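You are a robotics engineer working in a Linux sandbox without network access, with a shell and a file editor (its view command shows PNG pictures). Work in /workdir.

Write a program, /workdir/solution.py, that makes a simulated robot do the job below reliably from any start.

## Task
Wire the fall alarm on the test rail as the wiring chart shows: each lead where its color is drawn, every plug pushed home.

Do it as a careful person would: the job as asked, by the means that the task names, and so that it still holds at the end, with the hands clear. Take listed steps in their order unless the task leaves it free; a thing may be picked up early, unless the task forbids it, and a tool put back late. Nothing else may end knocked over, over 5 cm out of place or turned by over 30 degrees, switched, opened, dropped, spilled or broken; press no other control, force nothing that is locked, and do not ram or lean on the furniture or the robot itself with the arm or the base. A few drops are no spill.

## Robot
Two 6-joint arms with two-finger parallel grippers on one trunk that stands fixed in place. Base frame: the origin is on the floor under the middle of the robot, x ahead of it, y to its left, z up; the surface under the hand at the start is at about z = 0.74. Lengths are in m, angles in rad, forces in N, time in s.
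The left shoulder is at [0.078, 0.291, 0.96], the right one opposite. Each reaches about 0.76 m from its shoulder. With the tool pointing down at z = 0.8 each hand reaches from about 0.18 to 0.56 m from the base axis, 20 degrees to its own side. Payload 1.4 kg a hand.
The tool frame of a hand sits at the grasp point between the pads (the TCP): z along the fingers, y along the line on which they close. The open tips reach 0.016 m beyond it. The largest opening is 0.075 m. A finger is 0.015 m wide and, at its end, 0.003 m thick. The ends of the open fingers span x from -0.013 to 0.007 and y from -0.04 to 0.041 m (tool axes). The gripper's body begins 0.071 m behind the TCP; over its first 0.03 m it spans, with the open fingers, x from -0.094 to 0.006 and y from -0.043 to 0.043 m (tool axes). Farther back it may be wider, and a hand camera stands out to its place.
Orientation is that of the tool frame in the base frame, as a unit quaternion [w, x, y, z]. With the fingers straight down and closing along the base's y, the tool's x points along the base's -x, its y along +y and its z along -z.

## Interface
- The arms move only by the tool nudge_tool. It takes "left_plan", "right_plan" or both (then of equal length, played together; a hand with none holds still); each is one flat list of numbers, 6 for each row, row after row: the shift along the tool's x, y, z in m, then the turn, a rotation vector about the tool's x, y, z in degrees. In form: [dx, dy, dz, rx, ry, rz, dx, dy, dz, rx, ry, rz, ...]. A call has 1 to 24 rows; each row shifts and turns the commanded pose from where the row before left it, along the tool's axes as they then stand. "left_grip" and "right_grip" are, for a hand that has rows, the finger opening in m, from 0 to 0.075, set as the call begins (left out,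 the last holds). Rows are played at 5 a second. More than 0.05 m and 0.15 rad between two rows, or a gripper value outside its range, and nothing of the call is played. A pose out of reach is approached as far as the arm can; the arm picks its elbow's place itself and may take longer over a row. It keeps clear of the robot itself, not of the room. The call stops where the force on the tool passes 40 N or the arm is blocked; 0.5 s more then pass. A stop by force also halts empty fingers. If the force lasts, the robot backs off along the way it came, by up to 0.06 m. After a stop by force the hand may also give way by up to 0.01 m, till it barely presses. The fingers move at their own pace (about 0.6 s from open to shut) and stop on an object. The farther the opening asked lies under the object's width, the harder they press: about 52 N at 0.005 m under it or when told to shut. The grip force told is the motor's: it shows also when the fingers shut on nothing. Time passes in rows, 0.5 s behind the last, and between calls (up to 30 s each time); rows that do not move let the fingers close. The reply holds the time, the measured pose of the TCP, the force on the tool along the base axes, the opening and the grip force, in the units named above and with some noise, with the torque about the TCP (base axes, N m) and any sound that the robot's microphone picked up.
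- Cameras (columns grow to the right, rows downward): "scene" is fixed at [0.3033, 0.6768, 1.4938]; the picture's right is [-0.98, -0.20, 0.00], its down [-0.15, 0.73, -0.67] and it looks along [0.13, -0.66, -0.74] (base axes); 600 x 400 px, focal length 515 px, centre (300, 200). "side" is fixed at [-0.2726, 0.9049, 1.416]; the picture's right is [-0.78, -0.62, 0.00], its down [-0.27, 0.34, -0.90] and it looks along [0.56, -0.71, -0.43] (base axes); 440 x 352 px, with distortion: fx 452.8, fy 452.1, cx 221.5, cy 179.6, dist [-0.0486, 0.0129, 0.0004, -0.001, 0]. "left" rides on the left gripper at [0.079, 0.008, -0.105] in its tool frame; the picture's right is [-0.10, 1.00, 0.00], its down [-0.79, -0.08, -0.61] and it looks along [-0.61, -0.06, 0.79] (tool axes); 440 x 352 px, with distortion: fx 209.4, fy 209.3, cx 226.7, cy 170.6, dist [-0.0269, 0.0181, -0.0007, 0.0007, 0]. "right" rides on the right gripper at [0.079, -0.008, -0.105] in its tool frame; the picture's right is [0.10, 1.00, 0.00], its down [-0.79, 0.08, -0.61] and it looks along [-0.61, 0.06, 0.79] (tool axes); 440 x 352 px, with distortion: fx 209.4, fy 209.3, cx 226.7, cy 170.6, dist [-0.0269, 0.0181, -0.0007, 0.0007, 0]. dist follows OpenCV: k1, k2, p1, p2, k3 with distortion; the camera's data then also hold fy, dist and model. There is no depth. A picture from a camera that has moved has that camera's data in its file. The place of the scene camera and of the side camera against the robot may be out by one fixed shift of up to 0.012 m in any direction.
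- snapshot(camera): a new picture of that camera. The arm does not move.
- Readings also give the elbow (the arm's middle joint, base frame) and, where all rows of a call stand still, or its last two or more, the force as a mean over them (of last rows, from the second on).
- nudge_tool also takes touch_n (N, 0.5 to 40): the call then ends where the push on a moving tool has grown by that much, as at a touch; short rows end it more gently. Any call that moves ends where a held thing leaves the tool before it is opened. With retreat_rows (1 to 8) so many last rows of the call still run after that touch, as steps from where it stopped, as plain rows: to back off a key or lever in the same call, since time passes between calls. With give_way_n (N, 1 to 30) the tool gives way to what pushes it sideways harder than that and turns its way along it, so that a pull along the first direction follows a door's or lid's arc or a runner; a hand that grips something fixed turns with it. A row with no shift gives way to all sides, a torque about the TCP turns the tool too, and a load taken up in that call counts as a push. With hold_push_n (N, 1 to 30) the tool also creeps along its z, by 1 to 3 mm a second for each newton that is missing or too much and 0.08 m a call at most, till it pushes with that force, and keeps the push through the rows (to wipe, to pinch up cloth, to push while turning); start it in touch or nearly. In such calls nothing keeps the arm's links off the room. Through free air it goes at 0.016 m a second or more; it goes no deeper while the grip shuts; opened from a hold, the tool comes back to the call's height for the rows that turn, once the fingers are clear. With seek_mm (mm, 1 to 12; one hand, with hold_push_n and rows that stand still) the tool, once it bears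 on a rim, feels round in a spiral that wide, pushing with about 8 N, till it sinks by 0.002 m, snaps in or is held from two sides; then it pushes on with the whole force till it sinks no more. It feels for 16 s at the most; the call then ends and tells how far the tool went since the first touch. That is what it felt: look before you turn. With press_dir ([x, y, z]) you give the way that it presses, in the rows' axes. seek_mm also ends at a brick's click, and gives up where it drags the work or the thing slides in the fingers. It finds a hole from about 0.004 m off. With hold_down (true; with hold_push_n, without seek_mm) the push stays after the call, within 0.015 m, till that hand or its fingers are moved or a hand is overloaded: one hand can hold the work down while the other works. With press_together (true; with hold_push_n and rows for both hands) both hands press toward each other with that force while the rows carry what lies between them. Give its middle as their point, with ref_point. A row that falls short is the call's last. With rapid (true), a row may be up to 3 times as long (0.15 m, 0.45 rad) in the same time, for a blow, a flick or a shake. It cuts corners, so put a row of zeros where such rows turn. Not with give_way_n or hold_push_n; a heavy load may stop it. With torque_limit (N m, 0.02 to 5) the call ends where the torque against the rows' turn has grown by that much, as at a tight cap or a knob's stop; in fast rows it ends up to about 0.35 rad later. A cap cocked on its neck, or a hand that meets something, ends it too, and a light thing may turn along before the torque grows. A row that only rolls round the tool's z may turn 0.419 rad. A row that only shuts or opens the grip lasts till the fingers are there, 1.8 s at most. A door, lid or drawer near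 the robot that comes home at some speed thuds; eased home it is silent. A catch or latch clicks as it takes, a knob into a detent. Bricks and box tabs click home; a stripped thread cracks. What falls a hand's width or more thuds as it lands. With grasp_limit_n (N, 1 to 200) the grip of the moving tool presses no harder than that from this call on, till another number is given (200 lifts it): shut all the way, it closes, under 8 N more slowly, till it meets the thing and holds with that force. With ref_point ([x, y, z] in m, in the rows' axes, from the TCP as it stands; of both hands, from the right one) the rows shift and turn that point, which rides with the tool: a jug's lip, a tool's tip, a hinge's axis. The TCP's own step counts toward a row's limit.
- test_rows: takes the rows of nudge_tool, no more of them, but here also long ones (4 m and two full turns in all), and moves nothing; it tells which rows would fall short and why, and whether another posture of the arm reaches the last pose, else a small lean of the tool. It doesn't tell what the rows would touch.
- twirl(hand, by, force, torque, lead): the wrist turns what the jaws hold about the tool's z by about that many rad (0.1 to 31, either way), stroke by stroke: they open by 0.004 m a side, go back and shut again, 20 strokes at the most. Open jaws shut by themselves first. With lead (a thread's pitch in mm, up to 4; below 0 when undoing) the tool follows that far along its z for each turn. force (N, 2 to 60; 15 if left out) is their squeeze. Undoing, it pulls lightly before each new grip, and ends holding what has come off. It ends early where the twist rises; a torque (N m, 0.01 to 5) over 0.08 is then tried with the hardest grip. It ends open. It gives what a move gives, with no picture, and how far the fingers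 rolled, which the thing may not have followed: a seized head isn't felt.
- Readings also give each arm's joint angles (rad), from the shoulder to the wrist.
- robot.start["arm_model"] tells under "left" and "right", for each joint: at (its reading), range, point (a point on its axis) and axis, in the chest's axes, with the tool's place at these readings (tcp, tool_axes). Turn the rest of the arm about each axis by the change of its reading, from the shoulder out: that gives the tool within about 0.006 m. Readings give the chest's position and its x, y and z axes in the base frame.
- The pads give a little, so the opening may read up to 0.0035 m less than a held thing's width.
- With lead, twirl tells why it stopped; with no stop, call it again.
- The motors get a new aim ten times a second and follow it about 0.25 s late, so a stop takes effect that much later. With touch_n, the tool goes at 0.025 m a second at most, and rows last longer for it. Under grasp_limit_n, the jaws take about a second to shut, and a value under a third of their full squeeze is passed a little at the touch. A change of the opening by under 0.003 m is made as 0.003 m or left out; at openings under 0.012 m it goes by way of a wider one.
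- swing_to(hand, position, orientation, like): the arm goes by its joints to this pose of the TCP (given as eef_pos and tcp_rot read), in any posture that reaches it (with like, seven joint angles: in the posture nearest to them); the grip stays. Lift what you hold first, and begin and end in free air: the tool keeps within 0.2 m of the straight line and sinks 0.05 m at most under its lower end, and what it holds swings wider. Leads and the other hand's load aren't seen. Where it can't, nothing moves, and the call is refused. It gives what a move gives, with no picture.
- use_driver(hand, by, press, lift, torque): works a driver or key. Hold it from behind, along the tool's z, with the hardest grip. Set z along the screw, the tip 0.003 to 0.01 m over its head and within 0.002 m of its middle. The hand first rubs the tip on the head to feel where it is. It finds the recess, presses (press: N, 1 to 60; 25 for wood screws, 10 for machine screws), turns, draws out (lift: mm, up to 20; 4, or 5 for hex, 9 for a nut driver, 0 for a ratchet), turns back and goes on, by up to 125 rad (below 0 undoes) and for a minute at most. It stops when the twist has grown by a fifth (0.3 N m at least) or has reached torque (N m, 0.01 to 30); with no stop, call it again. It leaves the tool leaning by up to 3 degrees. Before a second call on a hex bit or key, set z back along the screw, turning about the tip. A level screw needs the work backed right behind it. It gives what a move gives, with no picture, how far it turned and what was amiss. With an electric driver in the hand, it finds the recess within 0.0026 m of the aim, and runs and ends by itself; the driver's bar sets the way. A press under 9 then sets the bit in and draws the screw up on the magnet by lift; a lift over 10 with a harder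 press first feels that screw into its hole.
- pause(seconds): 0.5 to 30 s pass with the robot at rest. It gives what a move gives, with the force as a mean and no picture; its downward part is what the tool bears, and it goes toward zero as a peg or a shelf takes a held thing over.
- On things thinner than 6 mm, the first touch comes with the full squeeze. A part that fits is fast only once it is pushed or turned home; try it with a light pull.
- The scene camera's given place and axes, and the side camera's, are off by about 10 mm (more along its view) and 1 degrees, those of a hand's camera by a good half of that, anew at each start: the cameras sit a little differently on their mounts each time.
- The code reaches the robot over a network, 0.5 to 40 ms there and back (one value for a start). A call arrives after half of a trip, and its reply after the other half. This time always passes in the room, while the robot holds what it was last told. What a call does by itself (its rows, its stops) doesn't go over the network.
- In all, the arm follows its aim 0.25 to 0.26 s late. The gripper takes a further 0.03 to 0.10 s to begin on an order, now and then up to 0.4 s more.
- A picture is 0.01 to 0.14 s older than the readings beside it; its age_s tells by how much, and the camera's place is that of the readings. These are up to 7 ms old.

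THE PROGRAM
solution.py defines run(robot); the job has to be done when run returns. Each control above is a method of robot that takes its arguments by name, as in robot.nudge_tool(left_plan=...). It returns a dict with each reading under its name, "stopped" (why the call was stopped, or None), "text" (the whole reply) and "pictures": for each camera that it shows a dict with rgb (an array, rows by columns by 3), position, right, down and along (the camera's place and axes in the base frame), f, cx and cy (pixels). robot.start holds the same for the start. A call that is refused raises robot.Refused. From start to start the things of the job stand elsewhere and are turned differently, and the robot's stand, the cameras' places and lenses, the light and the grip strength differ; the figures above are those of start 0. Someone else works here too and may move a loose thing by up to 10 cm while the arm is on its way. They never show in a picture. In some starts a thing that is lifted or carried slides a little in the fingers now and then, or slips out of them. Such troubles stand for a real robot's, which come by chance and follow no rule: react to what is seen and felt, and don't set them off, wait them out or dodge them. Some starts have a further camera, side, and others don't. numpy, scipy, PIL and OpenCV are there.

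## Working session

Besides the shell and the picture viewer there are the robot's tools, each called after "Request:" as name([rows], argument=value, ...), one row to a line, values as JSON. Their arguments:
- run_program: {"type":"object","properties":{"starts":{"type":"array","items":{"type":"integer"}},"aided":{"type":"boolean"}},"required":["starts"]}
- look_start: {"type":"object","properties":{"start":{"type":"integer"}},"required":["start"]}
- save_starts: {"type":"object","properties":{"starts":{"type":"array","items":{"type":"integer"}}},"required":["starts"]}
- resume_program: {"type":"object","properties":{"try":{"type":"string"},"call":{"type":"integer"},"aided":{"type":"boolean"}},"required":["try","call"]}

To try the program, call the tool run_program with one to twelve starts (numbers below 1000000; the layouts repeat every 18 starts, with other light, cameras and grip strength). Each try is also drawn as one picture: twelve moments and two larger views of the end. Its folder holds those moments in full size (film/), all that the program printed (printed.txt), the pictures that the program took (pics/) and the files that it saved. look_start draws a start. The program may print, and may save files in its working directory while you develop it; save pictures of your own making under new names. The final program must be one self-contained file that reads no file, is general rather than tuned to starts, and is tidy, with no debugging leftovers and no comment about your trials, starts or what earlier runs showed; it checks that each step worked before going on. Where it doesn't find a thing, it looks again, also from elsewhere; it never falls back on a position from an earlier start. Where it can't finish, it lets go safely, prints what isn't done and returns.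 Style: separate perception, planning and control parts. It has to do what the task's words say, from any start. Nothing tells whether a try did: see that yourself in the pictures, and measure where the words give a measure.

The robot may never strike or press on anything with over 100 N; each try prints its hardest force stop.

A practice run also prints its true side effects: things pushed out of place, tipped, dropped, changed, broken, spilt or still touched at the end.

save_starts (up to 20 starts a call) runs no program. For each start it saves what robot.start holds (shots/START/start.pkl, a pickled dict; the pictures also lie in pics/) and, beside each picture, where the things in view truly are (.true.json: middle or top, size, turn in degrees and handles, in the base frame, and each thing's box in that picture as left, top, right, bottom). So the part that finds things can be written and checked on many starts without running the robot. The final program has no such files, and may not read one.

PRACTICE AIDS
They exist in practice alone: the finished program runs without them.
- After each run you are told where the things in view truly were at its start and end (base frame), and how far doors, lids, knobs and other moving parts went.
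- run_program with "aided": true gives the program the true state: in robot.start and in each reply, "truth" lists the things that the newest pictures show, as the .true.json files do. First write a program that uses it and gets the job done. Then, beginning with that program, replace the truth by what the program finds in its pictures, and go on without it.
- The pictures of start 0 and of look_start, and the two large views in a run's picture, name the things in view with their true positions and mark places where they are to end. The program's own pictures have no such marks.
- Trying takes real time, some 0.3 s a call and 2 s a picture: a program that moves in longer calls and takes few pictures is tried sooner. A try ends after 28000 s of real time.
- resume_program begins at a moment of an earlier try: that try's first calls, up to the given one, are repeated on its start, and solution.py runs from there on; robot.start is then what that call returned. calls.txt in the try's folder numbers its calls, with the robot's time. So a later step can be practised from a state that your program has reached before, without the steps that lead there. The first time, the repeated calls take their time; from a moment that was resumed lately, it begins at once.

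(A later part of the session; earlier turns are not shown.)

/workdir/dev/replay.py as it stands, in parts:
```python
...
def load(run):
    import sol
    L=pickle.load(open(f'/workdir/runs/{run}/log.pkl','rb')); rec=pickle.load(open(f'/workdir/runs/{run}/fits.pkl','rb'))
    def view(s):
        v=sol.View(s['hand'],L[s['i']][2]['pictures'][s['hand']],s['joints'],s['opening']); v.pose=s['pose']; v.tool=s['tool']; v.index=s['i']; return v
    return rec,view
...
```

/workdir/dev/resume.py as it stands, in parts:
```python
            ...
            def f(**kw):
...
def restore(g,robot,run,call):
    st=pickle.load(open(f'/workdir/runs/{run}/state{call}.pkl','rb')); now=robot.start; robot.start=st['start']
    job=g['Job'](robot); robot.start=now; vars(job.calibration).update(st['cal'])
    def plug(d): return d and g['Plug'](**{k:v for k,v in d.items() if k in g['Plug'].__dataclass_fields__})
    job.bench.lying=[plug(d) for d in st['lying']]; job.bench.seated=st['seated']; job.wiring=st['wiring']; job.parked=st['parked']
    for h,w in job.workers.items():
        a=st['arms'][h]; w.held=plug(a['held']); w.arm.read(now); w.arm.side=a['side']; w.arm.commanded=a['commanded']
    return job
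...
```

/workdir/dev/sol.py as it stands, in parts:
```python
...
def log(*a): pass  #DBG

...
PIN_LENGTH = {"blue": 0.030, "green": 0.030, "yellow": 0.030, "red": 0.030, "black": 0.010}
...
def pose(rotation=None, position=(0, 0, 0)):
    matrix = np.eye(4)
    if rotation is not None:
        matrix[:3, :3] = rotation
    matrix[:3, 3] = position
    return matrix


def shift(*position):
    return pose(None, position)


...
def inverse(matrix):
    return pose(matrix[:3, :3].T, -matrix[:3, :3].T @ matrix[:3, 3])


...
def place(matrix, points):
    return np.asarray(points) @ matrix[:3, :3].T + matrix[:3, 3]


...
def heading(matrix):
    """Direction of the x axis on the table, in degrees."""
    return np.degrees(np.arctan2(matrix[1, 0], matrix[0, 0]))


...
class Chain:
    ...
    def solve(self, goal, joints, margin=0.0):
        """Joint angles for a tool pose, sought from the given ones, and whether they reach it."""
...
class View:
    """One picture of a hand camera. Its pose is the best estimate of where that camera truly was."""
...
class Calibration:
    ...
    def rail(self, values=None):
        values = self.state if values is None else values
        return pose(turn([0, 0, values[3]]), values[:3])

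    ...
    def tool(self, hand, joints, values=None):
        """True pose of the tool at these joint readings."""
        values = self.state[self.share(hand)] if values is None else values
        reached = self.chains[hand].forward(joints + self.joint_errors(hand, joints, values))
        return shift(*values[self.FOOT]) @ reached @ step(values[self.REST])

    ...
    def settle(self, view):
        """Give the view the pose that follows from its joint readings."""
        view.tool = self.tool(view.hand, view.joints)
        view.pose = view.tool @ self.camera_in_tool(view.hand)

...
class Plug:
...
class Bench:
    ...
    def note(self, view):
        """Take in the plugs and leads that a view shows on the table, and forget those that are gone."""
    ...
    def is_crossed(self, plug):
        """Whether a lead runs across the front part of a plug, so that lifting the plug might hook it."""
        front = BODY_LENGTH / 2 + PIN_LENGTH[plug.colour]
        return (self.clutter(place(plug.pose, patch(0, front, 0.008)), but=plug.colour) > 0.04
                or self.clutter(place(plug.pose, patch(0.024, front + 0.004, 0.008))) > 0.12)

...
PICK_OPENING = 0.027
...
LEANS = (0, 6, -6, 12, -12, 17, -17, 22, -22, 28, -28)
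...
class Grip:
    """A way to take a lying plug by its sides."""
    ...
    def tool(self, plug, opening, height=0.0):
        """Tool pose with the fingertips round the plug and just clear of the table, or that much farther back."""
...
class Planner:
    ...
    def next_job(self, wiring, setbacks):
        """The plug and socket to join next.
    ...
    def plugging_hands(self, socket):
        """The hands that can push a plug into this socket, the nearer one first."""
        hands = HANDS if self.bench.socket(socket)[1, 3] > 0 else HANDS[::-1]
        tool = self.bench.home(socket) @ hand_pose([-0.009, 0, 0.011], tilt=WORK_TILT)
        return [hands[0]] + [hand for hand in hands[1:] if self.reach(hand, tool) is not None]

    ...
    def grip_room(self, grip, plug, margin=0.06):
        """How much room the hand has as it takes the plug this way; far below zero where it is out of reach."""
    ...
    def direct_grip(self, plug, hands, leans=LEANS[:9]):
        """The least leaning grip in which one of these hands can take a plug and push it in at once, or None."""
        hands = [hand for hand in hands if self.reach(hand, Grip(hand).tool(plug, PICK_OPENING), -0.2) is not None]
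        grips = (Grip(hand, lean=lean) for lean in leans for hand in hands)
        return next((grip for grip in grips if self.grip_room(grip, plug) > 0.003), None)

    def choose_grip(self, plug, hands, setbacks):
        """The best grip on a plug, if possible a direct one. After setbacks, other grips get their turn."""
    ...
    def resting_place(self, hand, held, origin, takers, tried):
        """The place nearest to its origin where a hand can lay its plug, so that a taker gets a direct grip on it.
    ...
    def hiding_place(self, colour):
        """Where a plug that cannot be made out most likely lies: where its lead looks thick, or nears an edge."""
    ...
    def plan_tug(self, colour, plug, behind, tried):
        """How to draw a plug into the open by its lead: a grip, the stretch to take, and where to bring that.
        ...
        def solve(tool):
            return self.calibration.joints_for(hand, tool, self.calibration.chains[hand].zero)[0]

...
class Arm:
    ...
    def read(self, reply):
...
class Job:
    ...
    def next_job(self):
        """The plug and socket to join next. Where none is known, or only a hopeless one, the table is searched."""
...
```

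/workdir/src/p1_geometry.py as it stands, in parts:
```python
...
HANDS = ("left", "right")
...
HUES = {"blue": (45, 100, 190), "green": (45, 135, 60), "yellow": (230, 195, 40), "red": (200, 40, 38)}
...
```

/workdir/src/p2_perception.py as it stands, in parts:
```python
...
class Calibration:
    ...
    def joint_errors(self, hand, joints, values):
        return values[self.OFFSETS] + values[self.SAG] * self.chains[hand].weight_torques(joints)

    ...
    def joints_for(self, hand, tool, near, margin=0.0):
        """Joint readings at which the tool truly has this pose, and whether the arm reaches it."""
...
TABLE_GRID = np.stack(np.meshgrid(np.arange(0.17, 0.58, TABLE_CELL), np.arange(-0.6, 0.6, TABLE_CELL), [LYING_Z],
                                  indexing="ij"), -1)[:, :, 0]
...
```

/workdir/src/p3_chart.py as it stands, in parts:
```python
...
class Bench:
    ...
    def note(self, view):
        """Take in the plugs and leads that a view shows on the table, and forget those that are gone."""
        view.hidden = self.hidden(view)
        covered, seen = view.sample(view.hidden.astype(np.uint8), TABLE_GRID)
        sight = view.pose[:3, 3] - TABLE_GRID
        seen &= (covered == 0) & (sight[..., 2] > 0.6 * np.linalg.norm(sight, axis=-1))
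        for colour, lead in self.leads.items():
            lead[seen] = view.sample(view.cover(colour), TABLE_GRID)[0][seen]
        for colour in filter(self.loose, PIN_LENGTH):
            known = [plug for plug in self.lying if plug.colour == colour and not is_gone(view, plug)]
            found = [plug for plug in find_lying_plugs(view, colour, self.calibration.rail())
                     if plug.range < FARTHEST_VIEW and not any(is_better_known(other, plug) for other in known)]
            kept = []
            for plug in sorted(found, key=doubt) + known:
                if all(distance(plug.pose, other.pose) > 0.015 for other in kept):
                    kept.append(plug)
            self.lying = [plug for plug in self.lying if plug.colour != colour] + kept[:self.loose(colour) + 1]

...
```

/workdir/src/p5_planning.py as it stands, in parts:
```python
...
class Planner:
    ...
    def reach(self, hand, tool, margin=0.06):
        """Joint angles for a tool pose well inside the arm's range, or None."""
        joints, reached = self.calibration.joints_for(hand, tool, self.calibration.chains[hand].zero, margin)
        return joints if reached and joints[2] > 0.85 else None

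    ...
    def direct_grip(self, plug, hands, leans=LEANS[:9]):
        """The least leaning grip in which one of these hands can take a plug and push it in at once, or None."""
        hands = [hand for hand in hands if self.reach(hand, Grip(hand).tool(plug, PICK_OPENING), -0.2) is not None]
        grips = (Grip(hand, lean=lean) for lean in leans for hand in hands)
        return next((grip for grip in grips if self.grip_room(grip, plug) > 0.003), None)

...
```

```bash
cd /workdir; cat src/p2_perception.py
```

```text
# ======================================================================================
# Perception
# ======================================================================================

class View:
    """One picture of a hand camera. Its pose is the best estimate of where that camera truly was."""

    def __init__(self, hand, picture, joints, opening):
        self.hand, self.joints, self.opening = hand, joints, opening
        self.rgb = np.asarray(picture["rgb"], np.float32)
        self.grey = np.ascontiguousarray(self.rgb[..., 1])
        self.read_pose = pose(squared_up([picture[k] for k in ("right", "down", "along")]), picture["position"])
        self.focal = np.array([picture["f"], picture.get("fy", picture["f"])], float)
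        self.centre = np.array([picture["cx"], picture["cy"]], float) - 0.5
        self.bend = np.array(picture.get("dist", np.zeros(5)), float)
        self.size = np.array(self.grey.shape[::-1])
        self.pose = self.read_pose
        self.tool = None
        self.hidden = None      # mask of what the hand and the seated plugs hide
        self.marks = {}
        self.covers = {}

    def project(self, points, camera=None):
        """Pixels of points; those beside or behind the camera land far outside the picture."""
        camera = self.pose if camera is None else camera
        local = (np.asarray(points) - camera[:3, 3]) @ camera[:3, :3]
        x, y = np.moveaxis(local[..., :2] / np.maximum(local[..., 2:], 1e-3), -1, 0)
        square = np.minimum(x * x + y * y, 2.5)
        k1, k2, p1, p2, k3 = self.bend
        gain = 1 + square * (k1 + square * (k2 + square * k3))
        skew = 2 * np.clip(x * y, -2, 2)
        bent = np.stack([x * gain + p1 * skew + p2 * (square + 2 * np.minimum(x * x, 2.5)),
                         y * gain + p2 * skew + p1 * (square + 2 * np.minimum(y * y, 2.5))], -1)
        return bent * self.focal + self.centre

    def inside(self, pixels, border=1):
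        return ((pixels >= border) & (pixels <= self.size - 1 - border)).all(-1)

    def sample(self, image, points, camera=None):
        """The image's values at a 2-d grid of points, and which of these are in the picture."""
        pixels = self.project(points, camera).astype(np.float32)
        return cv2.remap(image, pixels[..., 0], pixels[..., 1], cv2.INTER_LINEAR), self.inside(pixels)

    def shadow(self, parts, frame, grow=0):
        """Mask of the pixels that convex solids, given in a frame, cover."""
        mask = np.zeros(self.grey.shape, np.uint8)
        for part in parts:
            outline = cv2.convexHull(np.round(self.project(place(frame, part)) * 8).astype(np.int32))
            cv2.fillConvexPoly(mask, outline, 1, shift=3)
        return (cv2.dilate(mask, disc(grow)) if grow else mask) > 0

    def gripper_mask(self, grow=2):
        return (self.shadow(finger_parts(self.opening), self.tool, grow)
                | self.shadow(palm_parts(self.opening), self.tool, 5))

    def coverage(self, parts, frame, pixels, blur, camera=None):
        """How much of each pixel convex solids cover, with soft edges."""
        outside = np.min([outline_distance(self.project(place(frame, part), camera), pixels)
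                          for part in parts], axis=0)
        return 0.5 - 0.5 * np.tanh(outside / blur)

    def balanced(self):
        """The picture with the table's grey as 1 in all three colours."""
        if "balanced" not in self.covers:
            pixels = self.rgb[::3, ::3].reshape(-1, 3)
            light = pixels.mean(1)
            plain = pixels[(np.ptp(pixels, axis=1) < 0.3 * light) & (light > 0.6 * np.percentile(light, 90))]
            top = self.rgb[:self.size[1] // 2:3, ::3].reshape(-1, 3)
            tint = np.median(top / np.maximum(top.mean(1, keepdims=True), 1), axis=0)
            self.covers["balanced"] = self.rgb / (tint * np.median(plain.mean(1))).astype(np.float32)
        return self.covers["balanced"]

    def whiteness(self):
        """The least of the three colours: low on all plugs and leads, high on the table and the units."""
        if "whiteness" not in self.covers:
            self.covers["whiteness"] = self.balanced().min(2)
        return self.covers["whiteness"]

    def cover(self, colour):
        """How much of each pixel a lead of this colour covers (0 to 1)."""
        if colour not in self.covers:
            self.covers[colour] = dark_cover(self.balanced()) if colour == "black" \
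                else colour_cover(self.balanced(), HUES[colour])
        return self.covers[colour]

    def veiled(self, colour):
        """Mask of where a plug of this colour might be hidden, by other leads too."""
        if ("others", colour) not in self.covers:
            others = np.max([self.cover(other) for other in PIN_LENGTH if other != colour], axis=0)
            self.covers["others", colour] = (others > 0.5) & (self.cover(colour) < 0.5)
        return self.hidden | self.covers["others", colour]


def disc(radius):
    return cv2.getStructuringElement(cv2.MORPH_ELLIPSE, (2 * radius + 1,) * 2)


def outline_distance(points, pixels):
    """Signed distance of pixels from the convex outline of points; below zero inside."""
    outline = points[cv2.convexHull(points.astype(np.float32), returnPoints=False)[:, 0]]
    edges = np.roll(outline, -1, 0) - outline
    normals = edges[:, ::-1] * [1, -1] / np.maximum(np.hypot(*edges.T), 1e-9)[:, None]
    return (pixels @ normals.T - (outline * normals).sum(1)).max(1)


def colour_cover(image, hue):
    hue = np.array(hue, np.float32) - np.mean(hue, dtype=np.float32)
    hue /= np.linalg.norm(hue)
    light = image.mean(2)
    chroma = image - light[..., None]
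    strength = chroma @ hue
    match = strength / np.maximum(np.linalg.norm(chroma, axis=2), 1e-3)
    core = (match > 0.93) & (strength > 0.09) & (strength > 0.36 * light)
    full = cv2.dilate(strength * core, disc(2))
    cover = np.clip(strength / np.maximum(full, 1e-3), 0, 1) * (full > 0) * (match > 0.6)
    solid = cv2.morphologyEx((core | (cover > 0.5)).astype(np.uint8), cv2.MORPH_CLOSE, disc(1))
    return np.maximum(cover, cv2.erode(solid, disc(1))).astype(np.float32)


def dark_cover(image):
    light = image.max(2)
    core = (light < 0.45) & (np.ptp(image, axis=2) < 0.09)
    darkest = cv2.erode(np.where(core, light, 9).astype(np.float32), disc(2))
    ground = np.maximum(cv2.dilate(light, disc(3)), 0.6)
    cover = np.clip((ground - light) / np.maximum(ground - darkest, 0.1), 0, 1) * (darkest < 9)
    cover *= np.ptp(image, axis=2) < 0.14
    solid = cv2.morphologyEx((core | (cover > 0.5)).astype(np.uint8), cv2.MORPH_CLOSE, disc(1))
    return np.maximum(cover, cv2.erode(solid, disc(1))).astype(np.float32)


def pixels_of(mask):
    return np.argwhere(mask)[:, ::-1].astype(float)


# ---- the rail ------------------------------------------------------------------------

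def front_grid(ys, zs):
    y, z = np.meshgrid(ys, zs)
    return np.stack([np.zeros_like(y), y, z], -1)


def rail_pattern(ys, zs):
    """What the units' fronts look like: above zero on the marks, below zero between them."""
    _, y, z = np.moveaxis(front_grid(ys, zs), -1, 0)
    pattern, front = np.zeros(y.shape, np.float32), np.zeros(y.shape, bool)
    for middle, width, top in UNITS:
        front |= (abs(y - middle) < width / 2 - 0.005) & (z < top - 0.004)
    for index, (mark_y, mark_z, half_width, half_height) in enumerate(MARKS):
        weight = 3 if index < len(SOCKET_Y) else 1 if half_height < 0.006 else 0.5
        pattern[(abs(y - mark_y) < half_width) & (abs(z - mark_z) < half_height)] = weight
    return cv2.GaussianBlur((pattern - pattern[front].mean()) * front, (0, 0), 0.7)


def search_rail(view, camera, reach, depths, rolls, yaws):
    """The camera pose in the rail frame, near a guess, from which the fronts look most as they should."""
    cell = 0.002
    ys, zs = np.arange(0.41, -0.46, -cell), np.arange(0.085, -0.02, -cell)
    pattern = rail_pattern(ys, zs)
    across, up = (np.array(reach) / cell).astype(int)
    grid = front_grid(ys[0] + cell * (across - np.arange(len(ys) + 2 * across)),
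                      zs[0] + cell * (up - np.arange(len(zs) + 2 * up)))
    grey = cv2.GaussianBlur(view.grey, (0, 0), 0.6)
    pivot = shift(*place(camera, [0, 0, 0.13]))
    found = []
    for depth, roll, yaw in itertools.product(depths, rolls, yaws):
        guess = shift(depth, 0, 0) @ pivot @ spin(x=roll, z=yaw) @ inverse(pivot) @ camera
        image, seen = view.sample(grey, grid, guess)
        ground = cv2.morphologyEx(image, cv2.MORPH_CLOSE, np.ones((7, 7), np.uint8))
        dark = np.clip(1 - image / np.maximum(ground, 1), 0, 0.45) * (seen & (ground > 70))
        _, score, _, (column, row) = cv2.minMaxLoc(cv2.matchTemplate(dark, pattern, cv2.TM_CCORR))
        found.append((score, shift(0, (column - across) * cell, (row - up) * cell) @ guess))
    return max(found, key=lambda entry: entry[0])[1]


def measure_mark(view, camera, index, hidden):
    """Pixel of the middle of a mark near where it is expected, or None where it is not in plain sight."""
    y, z, half_width, half_height = MARKS[index]
    cell, socket = 0.0005, index < len(SOCKET_Y)
    margin = (0.004, 0.004) if socket else (0.0035, 0.0018 if half_height < 0.006 else 0.0025)
    ys, zs = (np.arange(-n, n + 1) * cell for n in np.round(np.add((half_width, half_height), margin) / cell))
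    middle = np.array([y, z])
    for _ in range(5):
        grid = front_grid(middle[0] + ys, middle[1] + zs)
        image, seen = view.sample(view.grey, grid, camera)
        rim = np.r_[image[0], image[-1], image[:, 0], image[:, -1]]
        ground = max(np.percentile(rim, 70), 1)
        dark = np.clip(0.9 - image / ground, 0, None)
        if not seen.all() or dark.sum() < 5:
            return None
        middle = middle + np.array([dark.sum(0) @ ys, dark.sum(1) @ zs]) / dark.sum()
    ink = dark.sum() * cell ** 2 / (4 * half_width * half_height)
    plain = np.percentile(rim, 2) > 0.75 * ground and not view.sample(hidden, grid, camera)[0].any()
    if plain and (0.2 if socket else 0.08) < ink < 0.7 and np.abs(middle - (y, z)).max() < 0.005:
        return view.project([0, *middle], camera)
    return None


def measure_marks(view, camera, hidden):
    hidden = hidden.astype(np.uint8)
    points = np.c_[np.zeros(len(MARKS)), MARKS[:, :2]]
    sight = points - camera[:3, 3]
    ranges = np.linalg.norm(sight, axis=1)
    clear = view.inside(view.project(points, camera), 3) & (sight[:, 0] > 0.4 * ranges) & (ranges < 0.6)
    pixels = {index: measure_mark(view, camera, index, hidden) for index in np.flatnonzero(clear)}
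    return {index: pixel for index, pixel in pixels.items() if pixel is not None}


def mark_errors(view, camera, marks):
    """How far the measured marks lie from where that camera would see them, in standard deviations."""
    indices = np.array(list(marks))
    socket = indices < len(SOCKET_Y)
    points = np.c_[np.where(socket, 0, PRINT_DEPTH), MARKS[indices, :2]]
    spread = np.where(socket[:, None], [0.12, 0.12], [0.6, 0.18])
    return ((view.project(points, camera) - np.array(list(marks.values()))) / spread).ravel()


class Calibration:
    """Where the rail stands and how the true hands differ from their readings.

    The state holds the rail's place and heading and, for each arm, the joints' offsets, their sag under
    the arm's weight, the camera's turn on its mount, the shift of the arm's foot, and a small rest that
    fades as the arm moves.
    """

    OFFSETS, SAG, MOUNT, FOOT, REST = slice(4, 10), slice(10, 16), slice(16, 19), slice(19, 22), slice(22, 28)
    ARM_MEAN = np.r_[np.radians([0, -0.5, 0.4, 0, 0, 0, 0, 0.07, -0.06, 0.55, 0.6, 0.6, 0, -0.3, 0]), np.zeros(9)]
    REST_SPREAD = np.r_[[0.0007] * 3, np.radians([0.25] * 3)]
    ARM_SPREAD = np.r_[np.radians([0.5, 0.35, 0.5, 2.6, 1.6, 2.3, 0.01, 0.02, 0.02, 0.1, 0.15, 0.15, 0.3, 0.4, 0.3]),
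                       0.003, 0.0025, 0.0025, REST_SPREAD]
    WRIST_LEVER = 0.244     # the readings put the fingertips nearly right, however far the wrist's pitch is off

    def __init__(self, start, chains):
        self.chains = chains
        self.state = np.r_[0.5, 0, TABLE_Z + SOCKET_HEIGHT, 0, self.ARM_MEAN, self.ARM_MEAN]
        root = np.diag(np.r_[0.1, 0.1, 0.0005, 0.07, self.ARM_SPREAD, self.ARM_SPREAD])
        self.read_mount, self.mount, self.last_joints = {}, {}, {}
        for hand in HANDS:
            share = self.share(hand)
            root[share[self.FOOT][0]] += self.WRIST_LEVER * root[share[self.OFFSETS][3]]
            view = View(hand, start["pictures"][hand], chains[hand].zero, WIDE_OPEN)
            tool = pose(quaternion_turn(start[f"{hand}_tcp_rot"]), start[f"{hand}_eef_pos"])
            self.mount[hand] = self.read_mount[hand] = inverse(tool) @ view.read_pose
            self.last_joints[hand] = chains[hand].zero
        self.covariance = root @ root.T

    def share(self, hand):
        """Indices of the state that bear on this hand: the rail's, then the arm's."""
        count = len(self.ARM_SPREAD)
        return np.r_[0:4, 4 + count * HANDS.index(hand) + np.arange(count)]

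    def rail(self, values=None):
        values = self.state if values is None else values
        return pose(turn([0, 0, values[3]]), values[:3])

    def joint_errors(self, hand, joints, values):
        return values[self.OFFSETS] + values[self.SAG] * self.chains[hand].weight_torques(joints)

    def true_joints(self, hand, joints):
        return joints + self.joint_errors(hand, joints, self.state[self.share(hand)])

    def tool(self, hand, joints, values=None):
        """True pose of the tool at these joint readings."""
        values = self.state[self.share(hand)] if values is None else values
        reached = self.chains[hand].forward(joints + self.joint_errors(hand, joints, values))
        return shift(*values[self.FOOT]) @ reached @ step(values[self.REST])

    def camera_in_tool(self, hand, values=None):
        values = self.state[self.share(hand)] if values is None else values
        return shift(*FINGER_TIP) @ pose(turn(values[self.MOUNT])) @ shift(*-FINGER_TIP) @ self.mount[hand]

    def joints_for(self, hand, tool, near, margin=0.0):
        """Joint readings at which the tool truly has this pose, and whether the arm reaches it."""
        values, chain = self.state[self.share(hand)], self.chains[hand]
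        goal = shift(*-values[self.FOOT]) @ tool @ inverse(step(values[self.REST]))
        joints, reached = chain.solve(goal, near + self.joint_errors(hand, near, values))
        joints = joints - self.joint_errors(hand, joints - values[self.OFFSETS], values)
        inside = np.clip(joints, chain.low + margin, chain.high - margin)
        return inside, reached and np.array_equal(inside, joints)

    def find_mount(self, views):
        """Set where the camera sits on its hand from the outline of the open fingers in some pictures."""
        view, hand = views[0], views[0].hand
        grey = np.sort([v.grey for v in views], axis=0)[-2]
        darkest, lightest = cv2.erode(grey, disc(3)), cv2.dilate(grey, disc(3))
        level = 1.7 * np.median(grey[-40:, view.size[0] // 3:-view.size[0] // 3])
        cover = np.where(lightest - darkest > 45, (lightest - grey) / np.maximum(lightest - darkest, 1), grey < level)
        view.tool = np.eye(4)
        view.pose = self.read_mount[hand]
        parts, x = finger_parts(view.opening), np.zeros(3)
        tips = view.shadow([corners([-0.012, -0.06, -0.022], [0.012, 0.06, 0.028])], view.tool, 8)
        for blur, stride in ((6, 5), (2.5, 3), (0.9, 1)):
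            pixels = pixels_of(tips)[::stride]
            seen = cv2.GaussianBlur(cover.astype(np.float32), (0, 0), max(0.8 * blur - 0.7, 0.01))[tips][::stride]
            x, _ = fit(lambda x: (view.coverage(parts, view.tool, pixels, blur, shift(*x) @ view.pose) - seen) / 0.2,
                       x, np.zeros(3), np.eye(3) * 0.006 ** 2)
        self.mount[hand] = shift(*x) @ self.read_mount[hand]

    def fade(self, hand, joints):
        kept = 0.8 * np.exp(-np.linalg.norm(joints - self.last_joints[hand]) / 0.4)
        rest = self.share(hand)[self.REST]
        self.state[rest] *= kept
        self.covariance[rest] *= kept
        self.covariance[:, rest] *= kept
        self.covariance[rest, rest] += (1 - kept ** 2) * self.REST_SPREAD ** 2
        self.last_joints[hand] = joints

    def settle(self, view):
        """Give the view the pose that follows from its joint readings."""
        view.tool = self.tool(view.hand, view.joints)
        view.pose = view.tool @ self.camera_in_tool(view.hand)

    def locate(self, view, blockers=(), search=None):
        """Give the view its true pose and learn from the marks in it. Blockers: (parts, frame) of what hides marks."""
        hand, joints, share = view.hand, view.joints, self.share(view.hand)
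        self.fade(hand, joints)
        mean, covariance = self.state[share], self.covariance[np.ix_(share, share)]

        def camera(values):
            return inverse(self.rail(values)) @ self.tool(hand, joints, values) @ self.camera_in_tool(hand, values)

        self.settle(view)
        hidden = view.gripper_mask(1)
        for parts, frame in blockers:
            hidden |= view.shadow(parts, frame, 1)
        guess, values, view.marks = camera(mean), mean, {}
        if search:
            guess = search_rail(view, guess, **search)
            values, _ = fit(lambda v: difference(guess, camera(v)) / 0.002, mean, mean, covariance, outlier=99)
        for _ in range(3):
            marks = measure_marks(view, guess, hidden)
            if len(marks) < 3:
                return False
            values, narrowed = fit(lambda v: mark_errors(view, camera(v), marks), values, mean, covariance, 4)
            before, guess = guess, camera(values)
            if np.abs(mark_errors(view, guess, marks) - mark_errors(view, before, marks)).max() < 4:
                break
        if np.percentile(np.abs(mark_errors(view, guess, marks)), 75) > 2.5 or (search and len(marks) < 8):
            return False
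        gain = self.covariance[:, share] @ np.linalg.inv(covariance)
        self.state = self.state + gain @ (values - mean)
        self.covariance = self.covariance - gain @ (covariance - narrowed) @ gain.T
        view.marks = marks
        self.settle(view)
        return True


# ---- the plugs -----------------------------------------------------------------------

@dataclass(eq=False)
class Plug:
    colour: str
    pose: np.ndarray
    misfit: float = 0.0     # share of the outline's area that the picture contradicts
    range: float = 0.0      # distance from the camera that saw it; a grazing view counts as a far one


def viewing_range(view, frame):
    sight = view.pose[:3, 3] - frame[:3, 3]
    return sight @ sight / max(sight[2], 0.01)


def plug_coverage(view, colour, frame, pixels, blur):
    """How much of each pixel a plug's colour covers; a pin that points at the camera hides some of it."""
    drawn = view.coverage(plug_parts(), frame, pixels, blur)
    sight = place(inverse(frame), view.pose[:3, 3])
    if sight[0] > 0.4 * np.linalg.norm(sight):
        return drawn * (1 - view.coverage([pin_part(colour)], frame, pixels, blur))
    return drawn


def moved(frame, free, amounts):
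    """A frame after a step in some of its six freedoms."""
    six = np.zeros(6)
    six[free] = amounts
    return frame @ step(six)


def fit_plug(views, plug, spread, blurs=(2.0, 0.9)):
    """Move a plug's shape onto its colour in the pictures; spread tells how far each of its six freedoms may go."""
    colour, free = plug.colour, np.flatnonzero(spread)
    masks, x = [view.veiled(colour) for view in views], np.zeros(len(free))
    for blur in blurs:
        areas = [view.shadow(plug_parts(), moved(plug.pose, free, x), int(2 * blur) + 1) for view in views]
        if all((area & ~mask).sum() < max(20, 0.4 * area.sum()) for area, mask in zip(areas, masks)):
            return Plug(colour, plug.pose, 9.0)
        pixels = [pixels_of(area & ~mask) for area, mask in zip(areas, masks)]
        seen = [cv2.GaussianBlur(view.cover(colour), (0, 0), max(0.8 * blur - 0.7, 0.01))[area & ~mask]
                for view, area, mask in zip(views, areas, masks)]

        def drawn(x):
            return [plug_coverage(view, colour, moved(plug.pose, free, x), own, blur) for view, own in zip(views, pixels)]

        x, _ = fit(lambda x: (np.concatenate(drawn(x)) - np.concatenate(seen)) / 0.3,
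                   x, np.zeros(len(free)), np.diag(np.asarray(spread)[free] ** 2), 5)
    misfit = max(((model - image) ** 2).sum() / max(model.sum(), 30) for model, image in zip(drawn(x), seen))
    frame = moved(plug.pose, free, x)
    return Plug(colour, frame, misfit, viewing_range(views[-1], frame))


LYING_Z = TABLE_Z + BODY_WIDTH / 2
TABLE_CELL = 0.002
TABLE_GRID = np.stack(np.meshgrid(np.arange(0.17, 0.58, TABLE_CELL), np.arange(-0.6, 0.6, TABLE_CELL), [LYING_Z],
                                  indexing="ij"), -1)[:, :, 0]


def find_lying_plugs(view, colour, rail):
    """The plugs of this colour that the view shows on the table in front of the rail."""
    cover, seen = view.sample(view.cover(colour) * ~view.hidden, TABLE_GRID)
    solid = (cover > 0.5) & seen & (place(inverse(rail), TABLE_GRID)[..., 0] < -0.002)
    depth = cv2.distanceTransform(solid.astype(np.uint8), cv2.DIST_L2, 5) * TABLE_CELL
    depth = cv2.GaussianBlur(depth, (0, 0), 1.5)
    plugs = []
    for _ in range(5):
        cell = np.unravel_index(depth.argmax(), depth.shape)
        if depth[cell] < 0.004:
            break
        plug = fit_lying_plug(view, colour, TABLE_GRID[cell])
        depth[np.linalg.norm(TABLE_GRID - TABLE_GRID[cell], axis=-1) < 0.012] = 0
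        if is_plausible(view, plug, rail) and all(distance(other.pose, plug.pose) > 0.012 for other in plugs):
            plugs.append(plug)
            covered = view.shadow(plug_parts(), plug.pose, 1).astype(np.uint8)
            depth[view.sample(covered, TABLE_GRID)[0] > 0] = 0
    return plugs


def is_plausible(view, plug, rail):
    """Whether a plug fits well, shows whole and lies before the units. A black one must have light table around it."""
    body = place(plug.pose, plug_parts()[0])
    if plug.misfit > 0.2 or not view.inside(view.project(body), 2).all():
        return False
    if plug.colour != "black":
        return place(inverse(rail), body)[:, 0].max() < 0.012
    inner, outer = (view.shadow(plug_parts(), plug.pose, grow) for grow in (2, 7))
    around = outer & ~inner & ~view.hidden
    return (place(inverse(rail), body)[:, 0].max() < 0.001 and around.sum() > 20
            and np.percentile(view.balanced()[around].max(1), 25) > 0.5)


def fit_lying_plug(view, colour, position):
    """The best plug near a place on the table, whichever way it points."""
    flat = [0.01, 0.01, 0, 0, 0, 0.5]
    guesses = [shift(*position) @ spin(z=angle) for angle in range(0, 180, 20)]
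    near = view.shadow([corners([-0.02, -0.02, -0.008], [0.02, 0.02, 0.008])], guesses[0]) & ~view.veiled(colour)
    pixels, seen = pixels_of(near), view.cover(colour)[near]
    if len(pixels) < 20:
        return Plug(colour, guesses[0], 9.0)
    guesses.sort(key=lambda g: ((view.coverage(plug_parts()[:1], g, pixels, 1.5) - seen) ** 2).sum())
    best = min((fit_plug([view], Plug(colour, guess), flat) for guess in guesses[:2]), key=lambda p: p.misfit)
    other = fit_plug([view], Plug(colour, best.pose @ spin(z=180)), flat, blurs=(0.9,))
    return max((best, other), key=lambda plug: tail_evidence(view, plug) - 5 * plug.misfit)


def tail_evidence(view, plug):
    """How much more of the lead's colour shows behind a plug than before it (-1 to 1)."""
    along = BODY_LENGTH / 2 + np.arange(0.004, 0.0161, 0.002)
    veiled, shares = view.veiled(plug.colour).astype(np.uint8), []
    for side in (-1, 1):
        points = place(plug.pose, np.c_[side * along, 0 * along, 0 * along])[None]
        cover, seen = view.sample(view.cover(plug.colour), points)
        shares.append(np.where(seen & (view.sample(veiled, points)[0] == 0), cover, 0.5).mean())
    return shares[0] - shares[1]


GLARE, GLARE_SPREAD = 0.3, 0.17     # how many pixels the bright ground eats into a plug's outline


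def outline_samples(view, frame):
    """Points along the outline of a plug's body (plug frame) and the outward direction of each in the picture."""
    body = plug_parts()[0]
    pixels = view.project(place(frame, body))
    hull = cv2.convexHull(pixels.astype(np.float32), returnPoints=False)[:, 0]
    starts, edges = body[hull], np.roll(body[hull], -1, 0) - body[hull]
    runs = np.roll(pixels[hull], -1, 0) - pixels[hull]
    lengths = np.maximum(np.hypot(*runs.T), 1e-9)
    ends = np.cumsum(lengths)
    along = np.arange(0, ends[-1], 1.0)
    index = np.searchsorted(ends, along, "right")
    share = 1 - (ends[index] - along) / lengths[index]
    return starts[index] + edges[index] * share[:, None], (runs[:, ::-1] * [1, -1] / lengths[:, None])[index]


def find_edges(view, frame, hidden, reach):
    """Along a plug's outline: its points, their outward directions, the nearest edges, and how many points show."""
    points, normals = outline_samples(view, frame)
    offsets = np.arange(-reach - 1, reach + 1.01, 0.125)
    lines = (view.project(place(frame, points))[:, None] + normals[:, None] * offsets[:, None]).astype(np.float32)
    profiles = cv2.remap(view.whiteness(), lines[..., 0], lines[..., 1], cv2.INTER_CUBIC)
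    covered = cv2.remap(hidden.astype(np.uint8), lines[..., 0], lines[..., 1], cv2.INTER_NEAREST) > 0
    covered |= ~view.inside(lines)
    rises = (profiles[:, 16:] - profiles[:, :-16]) * ~(covered[:, 16:] | covered[:, :-16])
    best = (rises * np.exp(-0.3 * (offsets[8:-8] / reach) ** 2)).argmax(1)
    rows, middle = np.arange(len(points)), len(offsets) // 2
    shown = ~covered[:, middle - 8:middle + 9].any(1)
    found = shown & (rises[rows, best] > 0.1) & (best > 0) & (best < rises.shape[1] - 1)
    return points[found], normals[found], lines[rows, best + 8][found], shown.sum()


def fit_edges(view, plug, spread, reaches=(5, 2.5, 1.5)):
    """Move a near plug's outline onto the edges in a picture; unlike colours, these show in shade and gloss."""
    hidden, x = view.gripper_mask(0), np.zeros(7)
    for reach in reaches:
        points, normals, edges, shown = find_edges(view, plug.pose @ step(x[:6]), hidden, reach)
        if len(points) < 8:
            return Plug(plug.colour, plug.pose, 9.0)

        def errors(x):
            return ((view.project(place(plug.pose @ step(x[:6]), points)) - edges) * normals).sum(1) - GLARE - x[6]

        x, _ = fit(lambda x: errors(x) / 0.5, x, np.zeros(7), np.diag(np.r_[spread, GLARE_SPREAD] ** 2),
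                   outlier=0.5 * reach)
    frame = plug.pose @ step(x[:6])
    return Plug(plug.colour, frame, 1 - (np.abs(errors(x)) < 0.8).sum() / shown, viewing_range(view, frame))


def refine(view, plug):
    """A plug's pose, corrected by a near view where that shows it well."""
    seen = fit_edges(view, plug, [0.0015, 0.003, 0.0015, 0.03, 0.02, 0.1])
    log("   lying", difference(plug.pose, seen.pose) * S, "misfit %.2f" % seen.misfit)  #DBG
    return seen if seen.misfit < 0.6 else plug


def fit_resting(views, plug):
    """A plug's pose from a view from above and one from its end. It lies flat, unless its lead clearly holds it up."""
    blurs = (4, 2, 0.9)
    flat = fit_plug(views, plug, [0.004, 0.003, 0.0005, 0, 0, 0.1], blurs)
    free = fit_plug(views, plug, [0.004, 0.003, 0.005, 0.15, 0.2, 0.1], blurs)
    height = free.pose[2, 3] - LYING_Z
    log("   free", difference(plug.pose, free.pose) * S, "misfit %.2f flat %.2f" % (free.misfit, flat.misfit))  #DBG
    if height < 0.003 or (height < 0.009 and free.misfit > flat.misfit - 0.025):
        return flat
    steepest = (height - 0.002) / (BODY_LENGTH / 2)
    pitch = -np.arcsin(free.pose[2, 0])
    level = spin(y=np.degrees(np.clip(pitch, -steepest, steepest) - pitch))
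    return Plug(plug.colour, shift(0, 0, -0.002) @ free.pose @ level, free.misfit)
```

```bash
cd /workdir; python3 - <<'E'
import re
p='src/p2_perception.py'; s=open(p).read()
s=s.replace("joints, reached = chain.solve(goal, near + self.joint_errors(hand, near, values))","joints, reached = chain.solve(goal, near + self.joint_errors(hand, near, values), min(margin, 0))")
open(p,'w').write(s)
E
cat > dev/lint.py <<'E'
"""dev only: undefined / unused names in a file"""
import ast,sys,builtins,symtable,re
src=open(sys.argv[1]).read(); tree=ast.parse(src)
top=symtable.symtable(src,'f','exec'); defined={s.get_name() for s in top.get_symbols() if s.is_assigned() or s.is_imported() or s.is_namespace()}
def walk(t):
    for s in t.get_symbols():
        if s.is_global() and s.is_referenced() and s.get_name() not in defined and not hasattr(builtins,s.get_name()): print('undefined',t.get_name(),s.get_name())
    if t.get_type()=='function':
        def free(u): return {n for c in u.get_children() for n in ({x.get_name() for x in c.get_symbols() if x.is_free()}|free(c))}
        fr=free(t)
        for s in t.get_symbols():
            if s.is_local() and not s.is_referenced() and s.get_name() not in fr and s.get_name() not in('_','self') and not s.get_name().startswith('.'): print('unused local',t.get_name(),s.get_name())
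    for c in t.get_children(): walk(c)
walk(top)
names=[n.name for n in ast.walk(tree) if isinstance(n,(ast.FunctionDef,ast.ClassDef))]+[x.id for n in ast.walk(tree) if isinstance(n,ast.Assign) for t in n.targets for x in ast.walk(t) if isinstance(x,ast.Name) and x.id.isupper()]
for n in set(names):
    if len(re.findall(r'\b'+n+r'\b',src))<2 and n not in('run','__init__'): print('unused',n)
attrs={n.attr for n in ast.walk(tree) if isinstance(n,ast.Attribute) and isinstance(n.ctx,ast.Store)}|set(names)|{n.target.id for n in ast.walk(tree) if isinstance(n,ast.AnnAssign)}
import numpy as np,cv2,collections
for n in ast.walk(tree):
    if isinstance(n,ast.Attribute) and n.attr not in attrs and not any(hasattr(o,n.attr) for o in (np,cv2,np.linalg,np.zeros(1),list,dict,set,str,collections.Counter,np.random,np.random.default_rng(0),__import__('itertools'),__import__('functools'))): print('attr?',n.attr,n.lineno)
for i,l in enumerate(src.split('\n')):
    if len(l)>120 and not l.endswith('#DBG'): print('long',i+1,len(l))
E
dev/build.sh dev; python3 dev/lint.py dev/sol.py; ls runs | tail -30; ls runs/017_start27
```

```text
unused local log a
unused local jacobian function
unused local jacobian value
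unused local jacobian size
unused local weight_torques middles
unused local finger_parts side
unused local finger_parts inner
unused local coverage frame
unused local coverage pixels
unused local coverage camera
unused local drawn x
unused local fit_lying_plug position
unused local nearest reach
unused local forget plug
unused local hand_points opening
unused local hand_points near
unused local hand_points far
unused local hand_points thick
unused local sweep plug
unused local plugging_hands tool
unused local choose_grip setbacks
unused local choose_grip trouble
unused local way_out length
unused local unrest origin
unused local unrest spine
unused local resting_place ys
unused local hiding_place known
unused local plan_tug hands
unused local route back
unused local route top
unused local rows start
unused local rows end
unused local play pace
unused local setbacks plug
unused local tried colour
attr? start 1417
attr? start 1856
attr? Refused 1455
attr? nudge_tool 1454
attr? start 1856
attr? snapshot 1530
long 671 122
long 942 121
long 1310 122
long 1316 124
long 1491 121
008_start5
008_start6
008_start7
008_start8
009_start0
010_start0
010_start1
010_start2
011_start0
012_start0
013_start0
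014_start2
015_start2
016_start3
017_start22
017_start23
017_start24
017_start25
017_start26
017_start27
018_start27
019_start28
019_start29
019_start30
019_start31
019_start32
019_start33
019_start34
019_start35
020_start27
calls.txt
film
film.png
fits.pkl
log.pkl
log.txt
pics
printed.txt
pushes.pkl
solution.py
state24.pkl
```

```bash
cd /workdir; cat > /tmp/t1.py <<'E'
import sys,pickle,time,numpy as np
sys.path.insert(0,'/workdir/dev')
import sol; from sol import *
from resume import restore
np.set_printoptions(suppress=True,linewidth=200,precision=1)
run_='017_start27'
L=pickle.load(open(f'runs/{run_}/log.pkl','rb'))
class R: start=L[24][2]; Refused=RuntimeError
job=restore(vars(sol),R(),run_,24)
# rebuild lead map from survey pictures
for i in range(25):
    n,kw,rep=L[i]
    if n=='snapshot':
        h=kw['camera']; arm=job.workers[h].arm; arm.read(L[i-1][2])
        v=View(h,rep['pictures'][h],arm.joints,arm.width); job.calibration.settle(v); job.bench.note(v)
P=job.planner; rail=job.calibration.rail(); print(rail[:3,3])
for p in job.bench.lying:
    hands=P.plugging_hands([s for s in range(10) if job.wiring[s]==p.colour][0])
    t=time.time(); g=P.direct_grip(p.pose,hands); t1=time.time()-t
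    t=time.time(); c=P.choose_grip(p,hands,[]); t2=time.time()-t
    print(p.colour,place(inverse(rail),p.pose[:3,3])*1e3,'%.0f'%heading(p.pose),g and (g.hand,g.lean),'%.2f'%t1,c and tuple(vars(c).values()),'%.2f'%t2,job.bench.is_crossed(p))
    t=time.time(); pl=P.plan_tug(p.colour,p.pose,p.pose@shift(-.06,0,0),[]); print('   tug',pl and (tuple(vars(pl[0]).values()),pl[1][:2,3]*1e3,pl[2][:2,3]*1e3),'%.2f'%(time.time()-t))
    if c:
        held=Plug(p.colour,inverse(c.tool(p.pose,PICK_OPENING))@p.pose)
        t=time.time(); r=P.resting_place(c.hand,held,p.pose,hands,[]); print('   rest',place(inverse(rail),r[:3,3])*1e3,'%.0f'%heading(r),'%.2f'%(time.time()-t))
t=time.time(); j=P.next_job(job.wiring,job.setbacks); print(j[0].colour,j[1],time.time()-t)
for c in PIN_LENGTH:
    t=time.time(); f=P.hiding_place(c); print(c,f[:2,3],time.time()-t)
E
python3 /tmp/t1.py
```

```text
Traceback (most recent call last):
  File "/tmp/t1.py", line 9, in <module>
    job=restore(vars(sol),R(),run_,24)
  File "/workdir/dev/resume.py", line 34, in restore
    a=st['arms'][h]; w.held=plug(a['held']); w.arm.read(now); w.arm.side=a['side']; w.arm.commanded=a['commanded']
                                             ~~~~~~~~~~^^^^^
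  File "/workdir/dev/sol.py", line 1421, in read
    joints = np.array(reply[f"{self.hand}_joint angles"])[Chain.JOINTS]
                      ~~~~~^^^^^^^^^^^^^^^^^^^^^^^^^^^^^
KeyError: 'left_joint angles'
```

```bash
cd /workdir; sed -i 's/class R: start=L\[24\]\[2\]/class R: start=L[0][2]/' /tmp/t1.py; python3 - <<'E'
s=open('/tmp/t1.py').read()
s=s.replace("arm.read(L[i-1][2])","arm.read([l[2] for l in L[:i] if f'{h}_joint angles' in l[2]][-1])")
open('/tmp/t1.py','w').write(s)
E
python3 /tmp/t1.py
```

```text
[ 0.5 -0.   0.8]
blue [-235.2   53.3  -32. ] -65 ('left', 0) 0.00 ('left', 40, 0, 0, 0.0) 0.00 False
   tug (('left', 0, 0.0, 180, 0.0), array([274.8,  80.8]), array([260.9, 159.5])) 0.07
   rest [-140.   103.3  -32. ] -60 0.59
blue [-189.8   74.   -32. ] -65 ('left', 0) 0.00 ('left', 40, 0, 0, 0.0) 0.00 False
   tug (('left', 0, 0.0, 180, 0.0), array([319.6, 102.3]), array([279.6, 171.6])) 0.05
   rest [-200.   99.  -32.] -60 0.60
green [-87.1 177.  -32. ] -79 ('left', 0) 0.00 ('left', 40, 0, 0, 0.0) 0.00 False
   tug (('left', 0, 0.0, 180, 0.0), array([436.5, 206.1]), array([375.2, 257.5])) 0.05
   rest [-90. 177. -32.] -75 0.62
green [-38.2 186.9 -32. ] -79 ('left', 6) 0.01 ('left', 40, 6, 0, 0.0) 0.01 False
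   tug (('left', 0, 0.0, 180, 0.0), array([437.3, 201.8]), array([357.3, 201.8])) 0.06
   rest [-50.  211.9 -32. ] -75 0.63
yellow [-232.8  -67.7  -32. ] 91 ('right', 0) 0.01 ('right', 40, 0, 0, 0.0) 0.01 False
   tug (('right', 0, 0.0, 0, 0.0), array([ 303.2, -151.4]), array([ 317.1, -230.1])) 0.05
   rest [-140.   -92.7  -32. ] 90 0.68
yellow [-183.2  -67.1  -32. ] 91 ('right', 0) 0.01 ('right', 40, 0, 0, 0.0) 0.01 False
   tug (('right', 0, 0.0, 0, 0.0), array([ 352.7, -145.1]), array([ 366.6, -223.9])) 0.06
   rest [-170.   -67.1  -32. ] 90 0.69
red [-101.3  -19.4  -32. ] -62 ('right', 0) 0.01 ('right', 40, 0, 0, 0.0) 0.00 False
   tug (('right', 0, 0.0, 0, 0.0), array([396.8,  15.2]), array([356.8,  84.5])) 0.06
   rest [-115.   -44.4  -32. ] -45 0.66
red [-57.5   2.1 -32. ] -61 None 0.00 ('right', 40, 6, 0, 0.0) 0.01 False
   tug (('left', 20, 0.0, 180, 0.0), array([450.,  26.]), array([410. ,  95.3])) 0.05
   rest [-50.    2.1 -32. ] -30 0.76
black [ -96.8 -235.   -32. ] 84 ('right', 0) 0.01 ('right', 40, 0, 0, 0.0) 0.00 False
   tug (('right', 0, 0.0, 0, 0.0), array([ 430.5, -317.7]), array([ 369.2, -369.1])) 0.09
   rest [-115. -235.  -32.] 75 0.57
black [ -46.5 -240.3  -32. ] 84 ('right', 0) 0.00 ('right', 40, 0, 0, 0.0) 0.00 False
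   tug (('right', 0, 0.0, 0, 0.0), array([ 479.9, -329.4]), array([ 466. , -408.2])) 0.08
   rest [ -50.  -240.3  -32. ] 75 0.56
green 1 0.23190879821777344
blue [0.2 0.2] 0.011285543441772461
green [0.5 0.3] 0.00796961784362793
yellow [ 0.3 -0.2] 0.010474920272827148
red [0.4 0. ] 0.014186859130859375
black [0.6 0.3] 0.04005312919616699
```

```bash
cd /workdir; cat >> /tmp/t1.py <<'E'
print('---')
p=job.bench.lying[7]
for hand in HANDS:
  for lean in LEANS[:7]:
    g=Grip(hand,lean=lean); tool=g.tool(p.pose,PICK_OPENING); print(hand,lean,job.calibration.joints_for(hand,tool,job.calibration.chains[hand].zero,-0.2),P.grip_room(g,p.pose))
print(job.calibration.chains['right'].low,job.calibration.chains['right'].high)
im=np.zeros(TABLE_GRID.shape[:2]+(3,))+1
for c,l in job.bench.leads.items(): im=im*(1-l[...,None])+l[...,None]*np.array(HUES.get(c,(0,0,0)))/255
cv2.imwrite('v/m.png',cv2.resize((im[::-1,::-1,::-1]*255).astype(np.uint8),None,fx=2,fy=2,interpolation=cv2.INTER_NEAREST))
E
python3 /tmp/t1.py | sed -n '/---/,$p'
```

```text
---
left 0 (array([ 0.6,  0.9,  1.6,  0. ,  1.2, -0.4]), True) 0.024598512549446103
left 6 (array([ 0.6,  0.8,  1.7, -0. ,  1.3, -0.4]), True) 0.0361446130020607
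left -6 (array([ 0.5,  0.9,  1.6,  0.1,  1.2, -0.3]), True) 0.013915087491570683
left 12 (array([ 0.6,  0.8,  1.8, -0.1,  1.4, -0.4]), True) 0.042776577953347786
left -12 (array([ 0.5,  0.9,  1.5,  0.2,  1.1, -0.3]), True) 0.001539148539245489
left 17 (array([ 0.7,  0.8,  1.8, -0.2,  1.5, -0.4]), True) 0.04859706044173469
left -17 (array([ 0.5,  1. ,  1.4,  0.3,  1. , -0.3]), True) -0.004580476122361121
right 0 (array([0.7, 1.3, 0.6, 1.4, 2.2, 1.9]), True) -1.0
right 6 (array([0.8, 1.2, 0.9, 1.1, 2.2, 1.9]), True) 0.0361446130020607
right -6 (array([0.7, 1.6, 0. , 1.7, 2.2, 1.9]), np.False_) -1.0
right 12 (array([0.8, 1.1, 1.2, 0.9, 2.3, 1.9]), True) 0.042776577953347786
right -12 (array([ 0.7,  1.7, -0.1,  1.7,  2.2,  1.8]), np.False_) -1.0
right 17 (array([0.8, 1. , 1.3, 0.8, 2.3, 1.9]), True) 0.04859706044173469
right -17 (array([ 0.7,  1.7, -0.2,  1.7,  2.2,  1.8]), np.False_) -1.0
[-2.6 -1.5  0.  -1.5  0.  -2.1] [3.  2.1 3.1 1.5 3.1 2.1]
```

View /workdir/v/m.png

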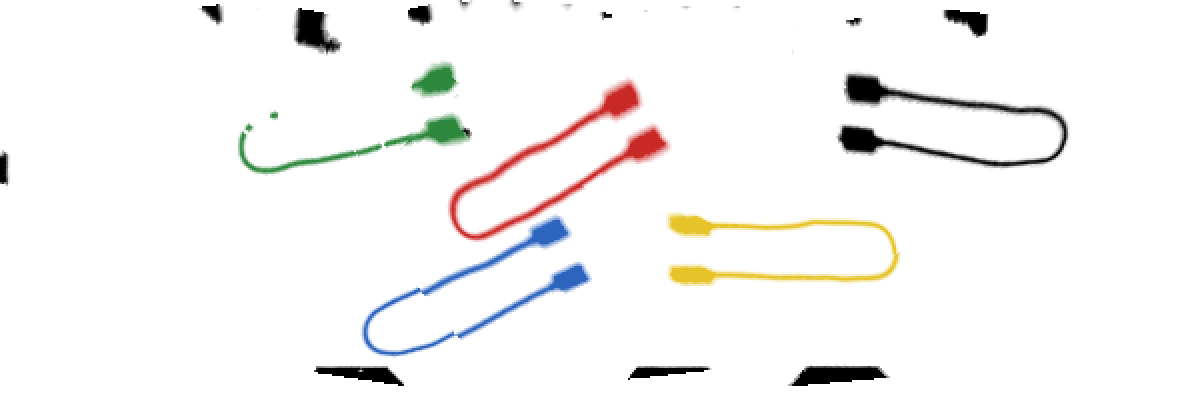

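```bash
cd /workdir; python3 - <<'E'
p='src/p5_planning.py'; s=open(p).read()
s=s.replace("""        hands = [hand for hand in hands if self.reach(hand, Grip(hand).tool(plug, PICK_OPENING), -0.2) is not None]
""","")
open(p,'w').write(s)
p='src/p3_chart.py'; s=open(p).read()
s=s.replace("""        seen &= (covered == 0) & (sight[..., 2] > 0.6 * np.linalg.norm(sight, axis=-1))
""","""        seen &= (covered == 0) & (sight[..., 2] > 0.6 * np.linalg.norm(sight, axis=-1))
        seen &= place(inverse(self.calibration.rail()), TABLE_GRID)[..., 0] < 0
""")
open(p,'w').write(s)
E
cat > dev/summ.sh <<'E'
#!/bin/bash
# summ.sh RUN: the main events of a run's log
grep -E "JOIN|PRESS|FAILURE|left [0-9] [N]|STOP|lay down|REV|heard t|TUG|SEEK|crossed|caught|tug w|lean" /workdir/runs/$1/log.txt | cut -c1-125
E
dev/build.sh dev; python3 /tmp/t1.py | sed -n '1,/---/p' | grep -E "rest|^[a-z]+ [0-9]" | head -14; cp -r src /tmp/src_v5
```

```text
   rest [-140.   103.3  -32. ] -60 0.67
   rest [-200.   99.  -32.] -60 0.66
   rest [-90. 177. -32.] -75 0.62
   rest [-50.  211.9 -32. ] -75 0.59
   rest [-140.   -92.7  -32. ] 90 0.68
   rest [-170.   -67.1  -32. ] 90 0.65
   rest [-115.   -44.4  -32. ] -45 0.70
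   rest [-50.    2.1 -32. ] -45 0.64
   rest [-115. -235.  -32.] 75 0.58
   rest [ -50.  -240.3  -32. ] 75 0.61
green 1 0.2102525234222412
```

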